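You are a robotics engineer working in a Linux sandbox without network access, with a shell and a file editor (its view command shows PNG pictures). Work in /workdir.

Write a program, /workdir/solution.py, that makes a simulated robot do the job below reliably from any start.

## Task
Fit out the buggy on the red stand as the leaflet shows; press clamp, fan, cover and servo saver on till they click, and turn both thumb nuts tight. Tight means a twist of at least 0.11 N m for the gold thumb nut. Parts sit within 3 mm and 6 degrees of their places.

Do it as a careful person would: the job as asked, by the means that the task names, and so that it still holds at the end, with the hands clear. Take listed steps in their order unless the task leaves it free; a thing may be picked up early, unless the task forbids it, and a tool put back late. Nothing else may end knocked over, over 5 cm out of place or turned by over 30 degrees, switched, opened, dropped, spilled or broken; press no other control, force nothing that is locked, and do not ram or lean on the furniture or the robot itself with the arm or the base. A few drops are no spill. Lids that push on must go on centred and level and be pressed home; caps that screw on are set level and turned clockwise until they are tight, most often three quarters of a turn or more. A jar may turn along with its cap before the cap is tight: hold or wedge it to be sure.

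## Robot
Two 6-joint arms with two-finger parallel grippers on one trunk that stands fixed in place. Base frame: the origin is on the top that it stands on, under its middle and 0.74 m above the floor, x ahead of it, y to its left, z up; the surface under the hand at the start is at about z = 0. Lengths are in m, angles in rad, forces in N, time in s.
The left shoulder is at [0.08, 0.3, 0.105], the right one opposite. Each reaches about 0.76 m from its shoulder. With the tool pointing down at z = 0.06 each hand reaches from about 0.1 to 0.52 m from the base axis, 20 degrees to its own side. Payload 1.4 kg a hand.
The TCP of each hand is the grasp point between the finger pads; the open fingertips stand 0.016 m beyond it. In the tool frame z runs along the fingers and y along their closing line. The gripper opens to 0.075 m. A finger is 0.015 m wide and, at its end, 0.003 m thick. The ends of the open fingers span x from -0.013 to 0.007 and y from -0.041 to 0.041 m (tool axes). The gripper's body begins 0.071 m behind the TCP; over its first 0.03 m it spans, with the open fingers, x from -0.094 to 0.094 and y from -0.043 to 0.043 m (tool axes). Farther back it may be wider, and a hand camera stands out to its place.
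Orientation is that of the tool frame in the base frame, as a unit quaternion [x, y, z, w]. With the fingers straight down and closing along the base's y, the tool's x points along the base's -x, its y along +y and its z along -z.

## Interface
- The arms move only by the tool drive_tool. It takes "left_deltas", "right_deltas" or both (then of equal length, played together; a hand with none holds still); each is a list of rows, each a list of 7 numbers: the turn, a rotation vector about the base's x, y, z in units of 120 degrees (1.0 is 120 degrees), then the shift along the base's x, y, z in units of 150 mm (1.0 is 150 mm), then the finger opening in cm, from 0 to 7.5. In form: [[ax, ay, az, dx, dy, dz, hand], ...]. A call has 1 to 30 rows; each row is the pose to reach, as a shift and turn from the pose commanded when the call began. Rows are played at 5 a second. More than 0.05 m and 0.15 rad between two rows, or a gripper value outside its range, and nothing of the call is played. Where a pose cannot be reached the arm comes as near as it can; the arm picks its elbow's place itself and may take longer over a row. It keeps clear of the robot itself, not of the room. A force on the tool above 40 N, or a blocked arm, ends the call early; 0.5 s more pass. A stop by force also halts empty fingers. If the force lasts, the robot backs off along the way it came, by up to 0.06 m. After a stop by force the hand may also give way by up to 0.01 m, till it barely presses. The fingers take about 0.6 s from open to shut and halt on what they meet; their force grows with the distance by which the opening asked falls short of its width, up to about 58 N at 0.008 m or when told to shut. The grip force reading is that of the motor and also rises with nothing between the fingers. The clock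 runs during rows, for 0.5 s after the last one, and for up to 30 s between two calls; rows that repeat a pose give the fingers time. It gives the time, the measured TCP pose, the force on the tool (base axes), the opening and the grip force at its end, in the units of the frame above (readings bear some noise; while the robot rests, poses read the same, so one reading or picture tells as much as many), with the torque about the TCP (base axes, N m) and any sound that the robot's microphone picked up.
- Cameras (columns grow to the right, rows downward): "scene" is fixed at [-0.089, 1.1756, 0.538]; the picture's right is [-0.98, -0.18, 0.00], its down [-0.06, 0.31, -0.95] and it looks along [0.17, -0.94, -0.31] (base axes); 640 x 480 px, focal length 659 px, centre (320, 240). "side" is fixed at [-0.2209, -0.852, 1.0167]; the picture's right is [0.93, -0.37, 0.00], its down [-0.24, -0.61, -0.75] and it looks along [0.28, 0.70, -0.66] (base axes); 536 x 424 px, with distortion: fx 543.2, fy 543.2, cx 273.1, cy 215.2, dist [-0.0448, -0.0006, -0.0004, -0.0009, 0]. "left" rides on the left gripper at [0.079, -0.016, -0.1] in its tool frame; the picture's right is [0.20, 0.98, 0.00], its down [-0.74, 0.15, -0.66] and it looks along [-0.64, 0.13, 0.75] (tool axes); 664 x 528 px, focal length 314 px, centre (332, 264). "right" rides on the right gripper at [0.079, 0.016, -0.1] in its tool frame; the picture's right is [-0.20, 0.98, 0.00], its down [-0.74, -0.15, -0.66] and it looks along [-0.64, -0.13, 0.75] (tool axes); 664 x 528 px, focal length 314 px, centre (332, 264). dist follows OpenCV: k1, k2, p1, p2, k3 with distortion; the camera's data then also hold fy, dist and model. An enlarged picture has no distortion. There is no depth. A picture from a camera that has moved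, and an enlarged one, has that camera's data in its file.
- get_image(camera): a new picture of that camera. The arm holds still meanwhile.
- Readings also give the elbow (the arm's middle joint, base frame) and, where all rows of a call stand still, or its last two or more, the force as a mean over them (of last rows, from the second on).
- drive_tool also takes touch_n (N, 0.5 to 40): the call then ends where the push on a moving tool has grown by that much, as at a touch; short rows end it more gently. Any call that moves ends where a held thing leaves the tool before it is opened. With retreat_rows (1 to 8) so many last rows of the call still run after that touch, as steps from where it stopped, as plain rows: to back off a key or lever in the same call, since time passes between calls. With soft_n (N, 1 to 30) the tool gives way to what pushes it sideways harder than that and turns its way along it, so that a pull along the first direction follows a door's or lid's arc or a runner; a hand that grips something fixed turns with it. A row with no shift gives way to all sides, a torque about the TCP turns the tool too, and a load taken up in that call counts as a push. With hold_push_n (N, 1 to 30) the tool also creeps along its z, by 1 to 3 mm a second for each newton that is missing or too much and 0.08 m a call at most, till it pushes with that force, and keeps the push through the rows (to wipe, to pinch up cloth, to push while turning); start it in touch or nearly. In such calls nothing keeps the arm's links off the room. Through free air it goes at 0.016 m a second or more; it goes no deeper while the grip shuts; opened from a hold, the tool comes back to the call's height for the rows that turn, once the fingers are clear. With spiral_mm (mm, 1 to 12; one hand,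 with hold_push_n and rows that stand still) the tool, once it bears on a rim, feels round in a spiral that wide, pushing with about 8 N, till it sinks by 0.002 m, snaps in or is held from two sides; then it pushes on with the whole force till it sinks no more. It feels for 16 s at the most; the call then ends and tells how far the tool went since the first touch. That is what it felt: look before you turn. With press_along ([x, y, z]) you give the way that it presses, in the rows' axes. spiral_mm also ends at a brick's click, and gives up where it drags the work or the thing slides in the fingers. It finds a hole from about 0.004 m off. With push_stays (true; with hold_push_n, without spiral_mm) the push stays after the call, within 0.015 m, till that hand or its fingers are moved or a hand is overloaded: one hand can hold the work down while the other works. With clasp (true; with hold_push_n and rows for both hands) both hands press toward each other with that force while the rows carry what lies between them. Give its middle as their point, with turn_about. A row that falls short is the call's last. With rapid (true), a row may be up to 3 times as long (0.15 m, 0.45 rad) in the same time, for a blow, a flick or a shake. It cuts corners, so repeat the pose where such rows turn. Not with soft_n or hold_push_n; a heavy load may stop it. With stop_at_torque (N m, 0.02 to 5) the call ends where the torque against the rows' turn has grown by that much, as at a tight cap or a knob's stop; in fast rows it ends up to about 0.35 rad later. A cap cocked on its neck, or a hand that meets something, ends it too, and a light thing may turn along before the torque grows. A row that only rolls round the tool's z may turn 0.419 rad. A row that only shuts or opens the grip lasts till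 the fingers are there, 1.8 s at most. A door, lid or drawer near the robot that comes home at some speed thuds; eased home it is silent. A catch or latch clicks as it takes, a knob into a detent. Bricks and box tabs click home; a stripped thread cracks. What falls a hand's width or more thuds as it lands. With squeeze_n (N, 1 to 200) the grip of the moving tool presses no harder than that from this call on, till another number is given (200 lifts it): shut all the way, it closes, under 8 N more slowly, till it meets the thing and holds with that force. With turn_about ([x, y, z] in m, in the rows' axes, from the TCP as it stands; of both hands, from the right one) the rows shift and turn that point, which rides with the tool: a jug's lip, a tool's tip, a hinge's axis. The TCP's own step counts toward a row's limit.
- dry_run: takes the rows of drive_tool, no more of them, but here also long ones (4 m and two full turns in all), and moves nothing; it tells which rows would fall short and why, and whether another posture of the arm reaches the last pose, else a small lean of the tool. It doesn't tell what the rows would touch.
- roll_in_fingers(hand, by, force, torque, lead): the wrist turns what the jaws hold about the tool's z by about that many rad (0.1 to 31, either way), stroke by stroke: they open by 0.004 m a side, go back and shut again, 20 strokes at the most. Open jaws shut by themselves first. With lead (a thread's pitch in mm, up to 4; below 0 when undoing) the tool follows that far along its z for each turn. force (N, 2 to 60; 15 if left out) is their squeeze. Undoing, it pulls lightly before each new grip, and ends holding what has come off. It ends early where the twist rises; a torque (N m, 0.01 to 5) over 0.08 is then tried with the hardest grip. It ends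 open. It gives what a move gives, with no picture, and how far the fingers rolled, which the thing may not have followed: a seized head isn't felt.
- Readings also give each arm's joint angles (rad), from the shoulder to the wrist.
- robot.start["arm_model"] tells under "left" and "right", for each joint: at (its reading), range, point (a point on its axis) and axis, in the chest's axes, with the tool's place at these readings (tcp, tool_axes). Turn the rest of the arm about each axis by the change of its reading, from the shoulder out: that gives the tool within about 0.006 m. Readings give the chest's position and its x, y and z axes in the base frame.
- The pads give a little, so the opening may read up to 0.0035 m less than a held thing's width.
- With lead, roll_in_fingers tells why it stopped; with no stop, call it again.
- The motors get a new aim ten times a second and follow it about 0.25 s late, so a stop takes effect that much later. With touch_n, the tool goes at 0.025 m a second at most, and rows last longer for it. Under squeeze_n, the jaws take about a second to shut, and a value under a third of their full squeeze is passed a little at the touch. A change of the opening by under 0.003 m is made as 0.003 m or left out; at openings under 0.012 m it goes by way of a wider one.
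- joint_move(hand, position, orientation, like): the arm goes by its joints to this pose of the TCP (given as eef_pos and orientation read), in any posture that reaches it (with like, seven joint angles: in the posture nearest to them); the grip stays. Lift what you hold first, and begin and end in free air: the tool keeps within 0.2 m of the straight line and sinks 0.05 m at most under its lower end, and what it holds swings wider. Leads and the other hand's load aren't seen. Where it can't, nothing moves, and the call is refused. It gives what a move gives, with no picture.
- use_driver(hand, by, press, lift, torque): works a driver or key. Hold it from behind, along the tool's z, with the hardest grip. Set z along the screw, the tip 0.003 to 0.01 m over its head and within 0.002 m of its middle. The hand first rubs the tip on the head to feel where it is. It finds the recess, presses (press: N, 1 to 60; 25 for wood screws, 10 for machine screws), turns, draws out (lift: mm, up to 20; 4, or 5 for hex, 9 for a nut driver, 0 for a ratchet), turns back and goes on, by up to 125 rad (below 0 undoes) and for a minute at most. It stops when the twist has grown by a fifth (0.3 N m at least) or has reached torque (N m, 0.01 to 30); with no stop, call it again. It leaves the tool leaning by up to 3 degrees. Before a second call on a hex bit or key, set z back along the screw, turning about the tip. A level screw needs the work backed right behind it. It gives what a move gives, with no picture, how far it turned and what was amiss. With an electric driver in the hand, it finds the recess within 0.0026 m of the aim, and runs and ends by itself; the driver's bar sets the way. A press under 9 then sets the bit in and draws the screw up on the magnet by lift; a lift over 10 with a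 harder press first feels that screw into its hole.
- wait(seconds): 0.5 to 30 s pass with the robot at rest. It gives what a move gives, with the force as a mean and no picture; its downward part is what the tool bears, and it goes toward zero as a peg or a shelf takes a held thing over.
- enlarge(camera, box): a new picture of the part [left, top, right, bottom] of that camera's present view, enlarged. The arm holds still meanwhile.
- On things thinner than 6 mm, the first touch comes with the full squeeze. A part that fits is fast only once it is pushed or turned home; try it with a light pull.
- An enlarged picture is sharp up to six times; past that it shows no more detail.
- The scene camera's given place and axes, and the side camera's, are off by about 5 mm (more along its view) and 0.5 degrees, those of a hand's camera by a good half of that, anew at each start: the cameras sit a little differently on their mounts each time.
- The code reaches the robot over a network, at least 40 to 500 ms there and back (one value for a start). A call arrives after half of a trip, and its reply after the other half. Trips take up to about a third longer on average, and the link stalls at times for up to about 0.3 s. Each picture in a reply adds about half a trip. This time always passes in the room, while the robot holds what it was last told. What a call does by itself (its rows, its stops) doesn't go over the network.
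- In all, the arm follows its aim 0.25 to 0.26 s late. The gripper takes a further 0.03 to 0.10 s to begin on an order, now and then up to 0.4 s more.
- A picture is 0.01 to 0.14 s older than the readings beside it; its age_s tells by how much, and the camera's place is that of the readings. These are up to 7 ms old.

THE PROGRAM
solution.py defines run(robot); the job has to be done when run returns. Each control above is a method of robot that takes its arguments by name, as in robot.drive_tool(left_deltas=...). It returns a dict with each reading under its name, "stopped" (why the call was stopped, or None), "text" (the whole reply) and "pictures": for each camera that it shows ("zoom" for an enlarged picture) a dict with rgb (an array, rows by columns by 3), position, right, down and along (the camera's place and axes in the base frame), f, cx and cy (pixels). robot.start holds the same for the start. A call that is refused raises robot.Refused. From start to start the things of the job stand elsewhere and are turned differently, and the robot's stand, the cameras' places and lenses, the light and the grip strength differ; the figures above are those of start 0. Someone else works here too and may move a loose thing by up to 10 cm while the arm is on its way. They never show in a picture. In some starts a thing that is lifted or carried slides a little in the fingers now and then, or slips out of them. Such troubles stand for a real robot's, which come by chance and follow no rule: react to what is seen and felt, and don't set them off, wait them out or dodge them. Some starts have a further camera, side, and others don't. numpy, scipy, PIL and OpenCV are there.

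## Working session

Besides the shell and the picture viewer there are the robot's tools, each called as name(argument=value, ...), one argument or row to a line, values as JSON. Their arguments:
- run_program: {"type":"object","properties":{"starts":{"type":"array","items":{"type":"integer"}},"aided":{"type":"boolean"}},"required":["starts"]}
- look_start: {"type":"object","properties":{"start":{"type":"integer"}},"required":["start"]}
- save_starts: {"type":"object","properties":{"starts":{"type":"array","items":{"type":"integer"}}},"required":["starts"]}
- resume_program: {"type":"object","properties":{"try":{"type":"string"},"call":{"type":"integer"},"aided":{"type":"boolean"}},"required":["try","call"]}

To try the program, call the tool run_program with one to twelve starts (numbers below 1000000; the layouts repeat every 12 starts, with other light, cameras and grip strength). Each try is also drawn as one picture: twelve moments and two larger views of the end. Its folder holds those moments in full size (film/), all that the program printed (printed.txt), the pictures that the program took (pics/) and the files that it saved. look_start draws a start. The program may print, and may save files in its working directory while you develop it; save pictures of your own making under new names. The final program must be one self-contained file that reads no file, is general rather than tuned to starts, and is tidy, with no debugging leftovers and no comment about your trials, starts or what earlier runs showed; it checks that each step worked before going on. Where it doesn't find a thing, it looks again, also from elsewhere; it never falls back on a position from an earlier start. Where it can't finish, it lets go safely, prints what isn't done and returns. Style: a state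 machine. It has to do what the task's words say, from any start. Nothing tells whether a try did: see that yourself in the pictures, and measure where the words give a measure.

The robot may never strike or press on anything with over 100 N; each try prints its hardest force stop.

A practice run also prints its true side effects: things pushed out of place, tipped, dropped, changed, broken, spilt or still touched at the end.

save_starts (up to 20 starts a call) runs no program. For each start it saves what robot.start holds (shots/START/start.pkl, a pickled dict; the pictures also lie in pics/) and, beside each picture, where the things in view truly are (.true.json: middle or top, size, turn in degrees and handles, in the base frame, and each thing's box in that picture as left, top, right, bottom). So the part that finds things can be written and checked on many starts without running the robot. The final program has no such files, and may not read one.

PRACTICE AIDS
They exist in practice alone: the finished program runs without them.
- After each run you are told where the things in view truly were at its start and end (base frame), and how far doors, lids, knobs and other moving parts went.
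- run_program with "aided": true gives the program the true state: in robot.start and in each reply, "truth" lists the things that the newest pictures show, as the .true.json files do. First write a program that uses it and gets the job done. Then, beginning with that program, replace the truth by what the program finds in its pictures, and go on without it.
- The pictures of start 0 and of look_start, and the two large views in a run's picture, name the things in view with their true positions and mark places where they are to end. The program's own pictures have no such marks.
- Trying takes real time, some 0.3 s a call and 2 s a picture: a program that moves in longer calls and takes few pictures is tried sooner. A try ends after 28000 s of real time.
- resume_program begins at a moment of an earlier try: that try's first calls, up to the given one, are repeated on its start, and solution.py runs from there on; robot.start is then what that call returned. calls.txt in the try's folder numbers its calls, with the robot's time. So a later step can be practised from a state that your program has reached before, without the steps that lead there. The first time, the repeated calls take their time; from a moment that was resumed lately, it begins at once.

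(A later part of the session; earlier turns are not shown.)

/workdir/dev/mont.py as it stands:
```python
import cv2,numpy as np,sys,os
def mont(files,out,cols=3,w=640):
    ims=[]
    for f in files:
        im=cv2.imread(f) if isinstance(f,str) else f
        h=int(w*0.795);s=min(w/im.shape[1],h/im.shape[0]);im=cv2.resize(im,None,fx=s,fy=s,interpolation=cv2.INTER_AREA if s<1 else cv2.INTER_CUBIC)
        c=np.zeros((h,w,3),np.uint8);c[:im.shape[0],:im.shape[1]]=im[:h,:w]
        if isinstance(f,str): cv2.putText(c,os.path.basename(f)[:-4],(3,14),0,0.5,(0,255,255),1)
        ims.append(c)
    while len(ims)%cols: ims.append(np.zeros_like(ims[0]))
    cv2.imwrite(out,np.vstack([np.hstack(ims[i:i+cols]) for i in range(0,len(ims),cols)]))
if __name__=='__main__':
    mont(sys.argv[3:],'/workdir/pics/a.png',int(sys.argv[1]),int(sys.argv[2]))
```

View /workdir/runs/043_start82/film.png

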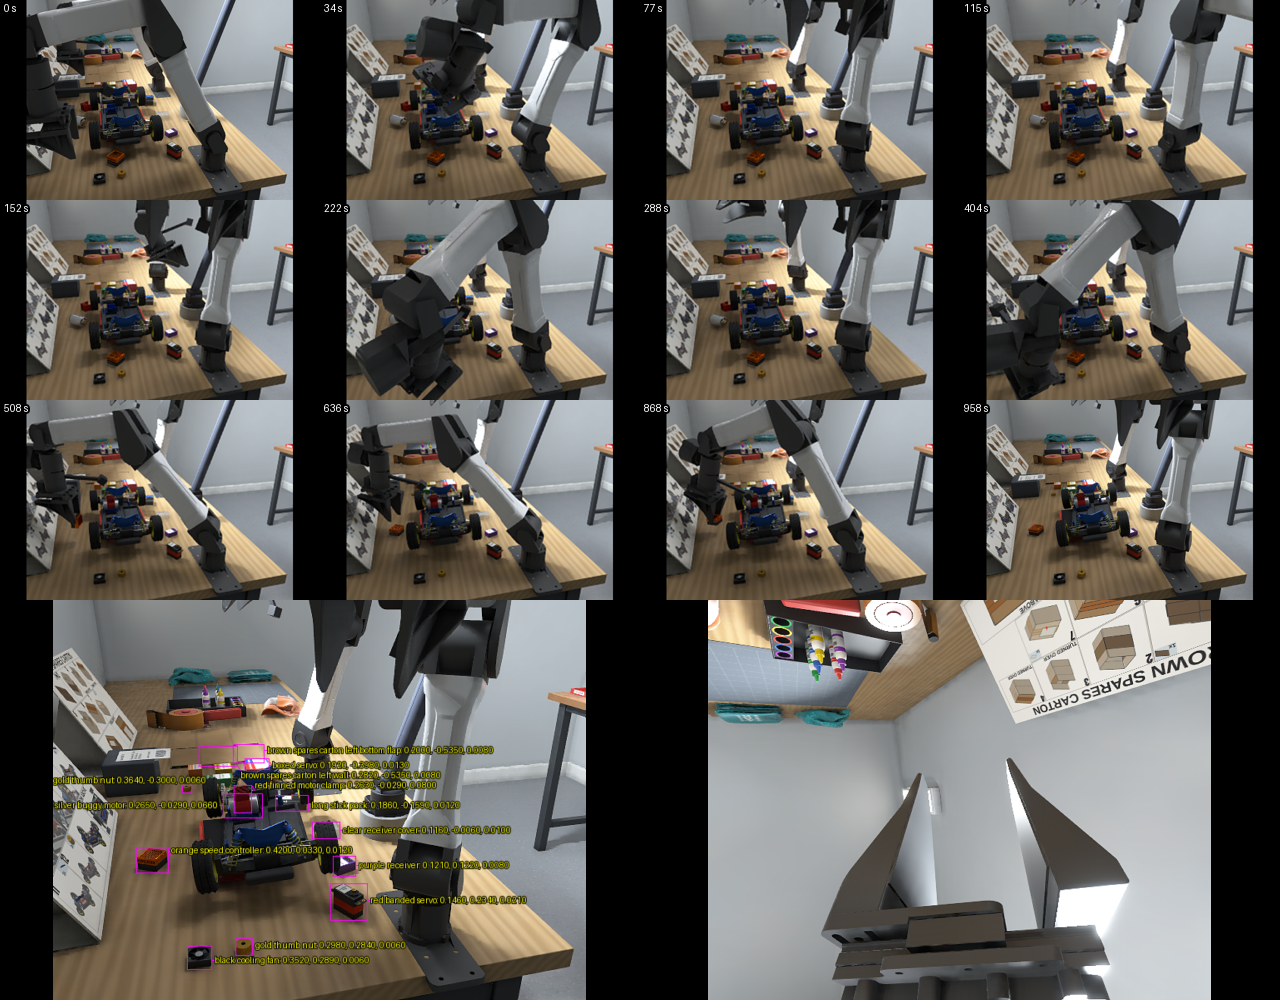

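```bash
cd /workdir; ls; wc -l src/*; ls runs/043_start82 runs/043_start82/pics | head -80; sed -n 200,305p runs/043_start82/calls.txt | cut -c1-260
```

```text
bak
dev
final.py
pics
runs
shots
solution.py
src
start0
      0 src/__pycache__
     17 src/devlog.py
     31 src/devtruth.py
      7 src/head.txt
    289 src/s10_finder.py
    290 src/s11_job.py
    184 src/s1_geometry.py
    194 src/s2_shapes.py
    236 src/s3_models.py
    356 src/s4_vision.py
    204 src/s5_planning.py
    292 src/s6_arm.py
    572 src/s7_grasps.py
    159 src/s8_sighting.py
    349 src/s9_handling.py
   3180 total
runs/043_start82:
calls.txt
film
film.png
pics
printed.txt
solution.py

runs/043_start82/pics:
000_left.json
000_left.png
000_right.json
000_right.png
000_scene.json
000_scene.png
000_side.json
000_side.png
004_left.json
004_left.png
006_left.json
006_left.png
007_zoom.json
007_zoom.png
011_left.json
011_left.png
012_zoom.json
012_zoom.png
015_left.json
015_left.png
016_zoom.json
016_zoom.png
018_left.json
018_left.png
019_zoom.json
019_zoom.png
022_left.json
022_left.png
023_zoom.json
023_zoom.png
027_right.json
027_right.png
028_zoom.json
028_zoom.png
031_right.json
031_right.png
032_zoom.json
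032_zoom.png
035_right.json
035_right.png
036_zoom.json
036_zoom.png
039_right.json
039_right.png
040_zoom.json
040_zoom.png
043_right.json
043_right.png
044_zoom.json
044_zoom.png
046_right.json
046_right.png
051_left.json
051_left.png
053_left.json
053_left.png
057_right.json
057_right.png
061_left.json
061_left.png
065_left.json
065_left.png
069_right.json
069_right.png
073_left.json
073_left.png
077_right.json
077_right.png
080_right.json
080_right.png
083_right.json
200 436.7 s drive_tool
201 437.9 s drive_tool
202 439.1 s drive_tool
203 440.4 s drive_tool
204 441.4 s drive_tool
205 442.6 s drive_tool
206 443.8 s drive_tool
207 445.0 s drive_tool
208 446.8 s drive_tool
209 447.9 s drive_tool
210 449.1 s drive_tool
211 450.5 s drive_tool
212 452.1 s drive_tool
213 453.9 s drive_tool
214 454.8 s drive_tool
215 456.0 s drive_tool
216 457.4 s drive_tool
217 457.5 s get_image
218 457.7 s enlarge
219 466.5 s drive_tool
220 466.6 s enlarge
221 468.8 s drive_tool
222 470.3 s drive_tool
223 471.5 s drive_tool
224 472.7 s drive_tool
225 473.9 s drive_tool
226 476.7 s drive_tool
227 477.7 s drive_tool
228 478.5 s joint_move
229 479.9 s drive_tool
230 482.1 s drive_tool
231 482.2 s get_image
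232 482.4 s enlarge
233 491.1 s drive_tool
234 491.2 s enlarge
235 493.1 s drive_tool
236 494.4 s drive_tool
237 495.6 s drive_tool
238 497.0 s drive_tool
239 498.2 s drive_tool
240 500.6 s drive_tool
241 507.9 s drive_tool
242 511.1 s drive_tool
243 511.2 s enlarge
244 513.6 s drive_tool
245 515.2 s drive_tool
246 516.4 s drive_tool
247 517.6 s drive_tool
248 518.9 s drive_tool
249 520.2 s drive_tool
250 521.4 s drive_tool
251 522.6 s drive_tool
252 526.6 s drive_tool
253 527.5 s drive_tool
254 528.7 s drive_tool
255 530.6 s drive_tool
256 541.3 s drive_tool
257 541.4 s enlarge
258 543.1 s drive_tool
259 545.2 s drive_tool
260 545.4 s get_image
261 545.5 s enlarge
262 554.3 s drive_tool
263 554.4 s enlarge
264 556.6 s drive_tool
265 557.8 s drive_tool
266 559.2 s drive_tool
267 560.5 s drive_tool
268 562.3 s drive_tool
269 568.5 s drive_tool
270 568.6 s enlarge
271 569.7 s drive_tool
272 571.2 s drive_tool
273 573.0 s drive_tool
274 573.8 s drive_tool
275 575.0 s drive_tool
276 576.9 s drive_tool
277 579.2 s drive_tool
278 579.3 s enlarge
279 581.4 s drive_tool
280 582.8 s drive_tool
281 584.1 s drive_tool
282 585.3 s drive_tool
283 586.5 s drive_tool
284 588.2 s drive_tool
285 589.1 s joint_move
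286 590.5 s drive_tool
287 592.6 s drive_tool
288 592.7 s get_image
289 592.9 s enlarge
290 596.5 s drive_tool
291 596.6 s enlarge
292 598.3 s drive_tool
293 599.5 s drive_tool
294 600.7 s drive_tool
295 602.2 s drive_tool
296 603.4 s drive_tool
297 605.2 s drive_tool
298 610.2 s drive_tool
299 610.4 s enlarge
300 612.7 s drive_tool
301 612.8 s get_image
302 613.0 s enlarge
303 616.0 s drive_tool
304 619.9 s drive_tool
305 620.0 s enlargewc: src/__pycache__: Is a directory
```

```bash
cd /workdir; cat runs/043_start82/printed.txt | head -40; ls runs/043_start82/pics | grep png | awk -F_ '$1>=195 && $1<=330' | tr '\n' ' '; ls runs/043_start82/film; cat dev/m.py
```

```text
  330 s: the motor is fitted
  457 s: the clamp is fitted
  478 s: setback, as the left arm stopped: stopped in row 1 (left hand): the held thing left the tool; the commanded pose is now the measured one
  541 s: setback, as the speed controller is not where it was
  589 s: setback, as the left arm stopped: stopped in row 6 (left hand): the held thing left the tool; the commanded pose is now the measured one
  613 s: setback, as the buggy is not where it was
  652 s: setback, as the buggy is not where it was
  702 s: setback, as the buggy is not where it was
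  744 s: setback, as the buggy is not where it was
  792 s: setback, as the buggy is not where it was
  833 s: setback, as the buggy is not where it was
  874 s: setback, as the buggy is not where it was
  928 s: setback, as the buggy is not where it was
  928 s: giving up, as the buggy is not where it was; not fitted: speed controller, fan, receiver, cover, servo, servo saver, pack, strap, thumb nut, thumb nut
  958 s: 2 of 12 parts are fitted
199_zoom.png 201_zoom.png 213_zoom.png 221_zoom.png 230_zoom.png 232_left.png 233_zoom.png 253_left.png 254_zoom.png 256_zoom.png 268_left.png 269_zoom.png 271_zoom.png 281_zoom.png 296_zoom.png 299_left.png 300_zoom.png 302_zoom.png 309_zoom.png 318_zoom.png 328_left.png 329_zoom.png 00_0s.png
01_34s.png
02_77s.png
03_115s.png
04_152s.png
05_222s.png
06_288s.png
07_404s.png
08_508s.png
09_636s.png
10_868s.png
11_958s.png
import sys,glob,cv2
sys.path.insert(0,'/workdir/dev')
from mont import mont
n=int(sys.argv[1]);fs=sys.argv[2:];ims=[]
for f in fs:
    im=cv2.imread(f);cv2.putText(im,f.split('/')[-1][:24],(5,22),0,.7,(0,255,255),2);ims.append(im)
mont(ims,'/workdir/pics/a.png',n,min(664,1920//n))
```

```bash
cd /workdir; cat src/s11_job.py
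```

```text
from s10_finder import *  # DEV
import devlog  # DEV

# ----------------------------------------------------------------------------------------------------------------------
# The job, as a state machine: each state is a method that returns the next one
# ----------------------------------------------------------------------------------------------------------------------
STEPS = [(kind, seat) for kind in KIT for seat in kind.seats]
MOST_SETBACKS, MOST_CALLS, MOST_RAKINGS, HARD_RAKING = 10, 2600, 8, 15
MISHAPS = (Trouble, ArithmeticError, LookupError, ValueError)


class Job:
    def __init__(self, link):
        self.link, self.bench = link, Bench({hand: Arm(link, hand) for hand in HANDS})
        self.step, self.setbacks, self.rakings, self.clicks = 0, 0, 0, 0
        self.finder, self.rounds, self.wanted, self.raked_from, self.placed = None, 0, [MOTOR], [], False
        self.part, self.hand, self.holds, self.stuck, self.pushed, self.trouble, self.unsurveyed = [None] * 7

    def run(self, state):
        while state:
            state = self.attempt(state)

    def attempt(self, state):
        try:
            return state()
        except MISHAPS as trouble:
            note('TROUBLE', trouble if isinstance(trouble, Trouble) else __import__('traceback').format_exc())  # DEV
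            self.link.tell(f'setback, as {trouble}')
            self.trouble, self.setbacks = trouble, self.setbacks + 1
            self.unsurveyed = state if state in (self.locate, self.survey) else None
            return self.recover if self.setbacks <= MOST_SETBACKS and self.link.calls < MOST_CALLS else self.give_up

    def loose(self, kind):
        return [part for part in self.bench.parts if part.kind is kind and part.seat is None]

    def fitted(self, kind):
        return sum(part.kind is kind and part.seat is not None for part in self.bench.parts)

    def options(self, part, seat=None):
        """Each arm's grasps of a part where it lies, or on a seat."""
        return [Options(self.bench.planned_space(arm, part), part.kind, part.where if seat is None else seat, seat is not None)
                for arm in self.bench.arms.values()]

    def seat_options(self, part):
        return self.options(part, part.kind.seats[self.fitted(part.kind)])

    # Getting to know the bench

    def locate(self):
        """Finds the buggy, and by it where each hand truly is."""
        bench = self.bench
        bench.table, bench.buggy = Table(np.eye(4)), []
        for arm in bench.arms.values():
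            arm.unlearn()
        first, buggy = find_buggy(bench)
        for arm in bench.arms.values():
            arm.origin = inv(buggy)
        bench.table, bench.buggy = Table(inv(buggy)), [(BUGGY, np.eye(4))]
        sights = list(calibrate(bench, first, 5))
        bench.other(first).origin, bench.table = first.base, Table(first.base)
        note('base off', step_of(devlog.LINK.chassis @ first.base) * 1000)  # DEV
        self.finder = Finder(bench)
        for sight in itertools.chain(sights, calibrate(bench, bench.other(first), 5)):
            self.finder.keep(sight)
        bench.table.account_for(BUGGY, np.eye(4), 0.02)
        return self.survey

    def survey(self):
        """Looks all over the table."""
        for _ in range(16):
            if not self.finder.explore(60):
                break
        self.finder.trim()
        return self.search

    def search(self):
        """Follows up what the pictures suggest, and takes more of them while parts are missing."""
        self.finder.follow_up(max(0.35 - 0.04 * self.rounds, 0.15), 1 + self.rounds // 2, max(PROOF - 0.04 * self.rounds, 0.18))
        note('missing', [kind.name for kind in self.finder.missing()])  # DEV
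        if not set(self.finder.missing()) & set(KIT if self.rounds < 4 and self.step == 0 else self.wanted):
            self.rounds = 0
            if not self.finder.missing():
                self.finder.forget()
            return self.choose
        self.rounds += 1
        if self.rounds > 10:
            self.trouble = Trouble('not all parts can be found')
            return self.give_up
        for _ in range(3):
            self.finder.explore(0, 1 + 0.8 * self.rounds)
        return self.search

    # Choosing what to do next

    def choose(self):
        """Goes for the next part of the leaflet. The nuts have to be within the fingers' reach while the strap is still loose."""
        if self.step == len(STEPS):
            return self.finish
        kind = STEPS[self.step][0]
        self.wanted = [NUT, STRAP] if kind is STRAP else [kind]
        if set(self.wanted) & set(self.finder.missing()):
            return self.search
        for part in sum(map(self.loose, self.wanted), [])[:None if kind is STRAP else 1]:
            self.part, self.hand, picks = part, None, self.options(part)
            bearable = WORST_HOLD + 4 * (len(part.rests) > 1) + 0.5 * len(self.raked_from)
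            hard = min(cheapest(pick.costs, pick.hold)[0] for pick in picks) > bearable
            if hard and part.kind is not STRAP and not self.fitted(STRAP) and self.rakings < MOST_RAKINGS:
                self.stuck, self.wanted = part, self.wanted + [STRAP]
                return self.free if self.loose(STRAP) else self.search
        move = next_move(self.bench, part, picks, self.seat_options(part))[1]
        if move is None:
            raise Trouble(f'there is no way to take the {kind.name}')
        return self.begin(part, move)

    def free(self):
        """Goes for the strap to rake a part into the open, or first for a neighbour that is in the way of that."""
        stuck, strap = self.stuck, self.loose(STRAP)[0]
        self.rakings += 1
        cost, move = rake_move(self.bench, stuck, self.raked_from, strap, self.options(strap))
        note('rake', stuck.kind.name, stuck.middle * 1000, cost)  # DEV
        if cost > HARD_RAKING:
            gaps = {part: distance_to([part.thing], apply(stuck.where, skin(stuck.kind)), 0.1).min()
                    for part in self.bench.parts if part.seat is None and part not in (stuck, strap)}
            for part in sorted((part for part in gaps if gaps[part] < 0.09), key=gaps.get):
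                clearing_cost, clearing = staged_move(self.bench, part, first_holds(part, self.options(part)),
                                                      self.seat_options(part), [stuck.middle])
                if clearing_cost < cost:
                    return self.begin(part, clearing)
        if move is None:
            self.rakings = MOST_RAKINGS
            return self.choose
        return self.begin(strap, move)

    def begin(self, part, move):
        self.part, self.holds, self.hand = part, move, Hand(self.bench, move[0].arm)
        part.detours = 0 if isinstance(move[1], Sweep) or move[1].seated else part.detours + 1
        first, last = self.holds  # DEV
        note('MOVE', part.kind.name, first.arm.hand, first.cost, np.arccos(min(1, -first.tool[2, 2])) / DEG, '>', last.cost, np.arccos(min(1, -last.tool[2, 2])) / DEG, 'seat' if getattr(last, 'seated', 0) else last.where[:3, 3] * 1000, getattr(last, 'shift', 0) * 1000, 'tip', apply(first.grasp, TIP) * 1000, 'w', first.width * 1000)  # DEV
        return self.take

    # Moving and fitting parts

    def take(self):
        self.hand.grab(self.part, self.holds[0])
        self.hand.lift(self.holds[0])
        goal = self.holds[1]
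        return self.rake if isinstance(goal, Sweep) else self.seat if goal.seated else self.put_down

    def put_down(self):
        self.hand.put_down(self.holds[1])
        return self.follow if self.pushed else self.choose

    def rake(self):
        sweep = self.holds[1]
        self.hand.go(shifted(sweep.tool, sweep.loaded_way[-1]))
        self.pushed, start = sweep.pushed, sweep.pushed.middle
        self.hand.rake(sweep)
        self.raked_from.append(start)
        return self.set_aside

    def set_aside(self):
        """Finds a free place for what the hand holds."""
        space, away = self.bench.planned_space(self.hand.arm, self.part), [self.pushed.middle] if self.pushed else []
        move = staged_move(self.bench, self.part, [(space, self.holds[0])], self.seat_options(self.part), away)[1]
        if move is None:
            raise Trouble(f'there is no free place for the {self.part.kind.name}')
        self.holds = move
        note('aside', move[1].cost, move[1].where[:3, 3] * 1000)  # DEV
        return self.put_down

    def follow(self):
        """Looks where a part has been pushed to."""
        part, self.pushed = self.pushed, None
        self.look_for(part)
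        return self.choose

    def look_for(self, part):
        self.bench.parts.remove(part)
        self.finder.fallen.add(part.kind)
        self.finder.forget(part.middle)
        self.finder.inspect(part.kind, part.where)

    def seat(self):
        self.clicks = self.link.clicks
        self.hand.seat(self.holds[1], self.setbacks < 3)
        return self.release

    def release(self):
        hold = self.holds[1]
        self.part.where, self.placed = hold.where, True
        self.hand.leave(hold.gap, hold.open_way)
        return self.tighten if self.part.kind is NUT else self.check

    def retake(self):
        """Takes hold again of a part that has not gone home."""
        hold = copy.copy(self.holds[1])
        hold.where, hold.grasp = self.part.where, shifted(hold.grasp, Z * self.part.kind.drop)
        hold.tool = hold.where @ hold.grasp
        self.holds = hold, self.holds[1]
        self.hand.grab(self.part, hold)
        if self.hand.comes_off():
            self.placed = False
            self.hand.lift(hold)
            return self.seat
        if self.part.kind.button is not None:
            self.hand.press(self.clicks)
        return self.release

    def tighten(self):
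        arcs = {arm: turning_arc(self.bench.planned_space(arm, self.part), self.part.where) for arm in self.bench.arms.values()}
        arm = max(arcs, key=lambda arm: len(arcs[arm]) + 8 * (arm is self.hand.arm))
        self.hand = Hand(self.bench, arm)
        if len(arcs[arm]) < 5 or not self.hand.tighten(arcs[arm]):
            raise Trouble('the thumb nut does not get tight')
        return self.check

    def check(self):
        """Looks whether the part lies on its seat; where it does not seem to, looks once more from elsewhere."""
        bench, arm, part, seat = self.bench, self.hand.arm, self.part, self.holds[1].where
        clicked = part.kind.button is not None and self.link.clicks > self.clicks
        for again in (False, True):
            for q in free_views(bench, arm, [part.middle], [0.16, 0.2], [50, 65], 0.03, 1) if again else ():
                bench.travel(arm, q, OPEN)
            sight = arm.look([None, zoom_on(arm, corners_round(part.kind, seat, 0.02))])
            fit_buggy(bench, sight)
            fit = fit_placed(bench, sight, part, seat)
            versus(part, part.where)  # DEV
            home = is_home(part.kind, part.where, seat)
            if clicked or home and fit.score > (0.5 if again else 0.7):
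                part.where = part.where if home else seat
                return self.advance
        if fit.score < 0.4:
            raise Lost(f'the {part.kind.name} is not on its seat')
        raise Trouble(f'the {part.kind.name} has not gone home')

    def advance(self):
        self.link.tell(f'the {self.part.kind.name} is fitted')
        self.part.seat, self.hand, self.part, self.placed = self.holds[1].where, None, None, False
        self.step, self.setbacks, self.rakings, self.raked_from = self.step + 1, 0, 0, []
        for arm in self.bench.arms.values():
            arm.take_heart()
        return self.choose

    # Setbacks and the end

    def recover(self):
        """Gets the hand clear, lays aside what it still holds, and looks anew for a part that is lost."""
        if self.unsurveyed:
            return self.unsurveyed
        hand, part = self.hand, self.part
        if hand:
            hand.arm.failures.append(hand.arm.tool())
            if hand.arm.load and hand.grips(self.holds[0]) and not self.placed:
                hand.back_off()
                return self.set_aside
            if hand.arm.load and not self.placed:
                part.where = resting(part.kind, hand.where)
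            hand.let_go(self.holds[0].gap)
        if self.placed and not isinstance(self.trouble, Lost):
            return self.tighten if part.kind is NUT else self.retake
        self.hand, self.part, self.placed = None, None, False
        if part:
            self.look_for(part)
        return self.follow if self.pushed else self.choose

    def give_up(self):
        """Tells what is not done, and lays down what is still in the hand."""
        self.link.tell(f'giving up, as {self.trouble}; not fitted: ' + ', '.join(kind.name for kind, _ in STEPS[self.step:]))
        if self.hand:
            with contextlib.suppress(*MISHAPS):
                if self.hand.arm.load and not self.placed:
                    self.hand.back_off()
                    self.set_aside()
                    self.hand.put_down(self.holds[1])
            with contextlib.suppress(*MISHAPS):
                self.hand.let_go(self.holds[0].gap)
        return self.finish

    def finish(self):
        for arm in self.bench.arms.values():
            with contextlib.suppress(*MISHAPS):
                self.bench.park(arm)
        self.link.tell(f'{self.step} of {len(STEPS)} parts are fitted')
        note('FINISHED')  # DEV
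        return None


def run(robot):
    job = Job(Link(robot))
    job.run(job.locate)
```

```bash
cd /workdir; P=runs/043_start82/pics; ls $P | grep png | awk -F_ '$1>=225 && $1<=360' | tr '\n' ' '; python dev/m.py 3 $P/232_left.png $P/233_zoom.png $P/253_left.png $P/254_zoom.png $P/256_zoom.png $P/268_left.png $P/269_zoom.png $P/271_zoom.png $P/281_zoom.png
```

```text
230_zoom.png 232_left.png 233_zoom.png 253_left.png 254_zoom.png 256_zoom.png 268_left.png 269_zoom.png 271_zoom.png 281_zoom.png 296_zoom.png 299_left.png 300_zoom.png 302_zoom.png 309_zoom.png 318_zoom.png 328_left.png 329_zoom.png 331_zoom.png 340_zoom.png 342_left.png 343_zoom.png 346_zoom.png 358_zoom.png 
```

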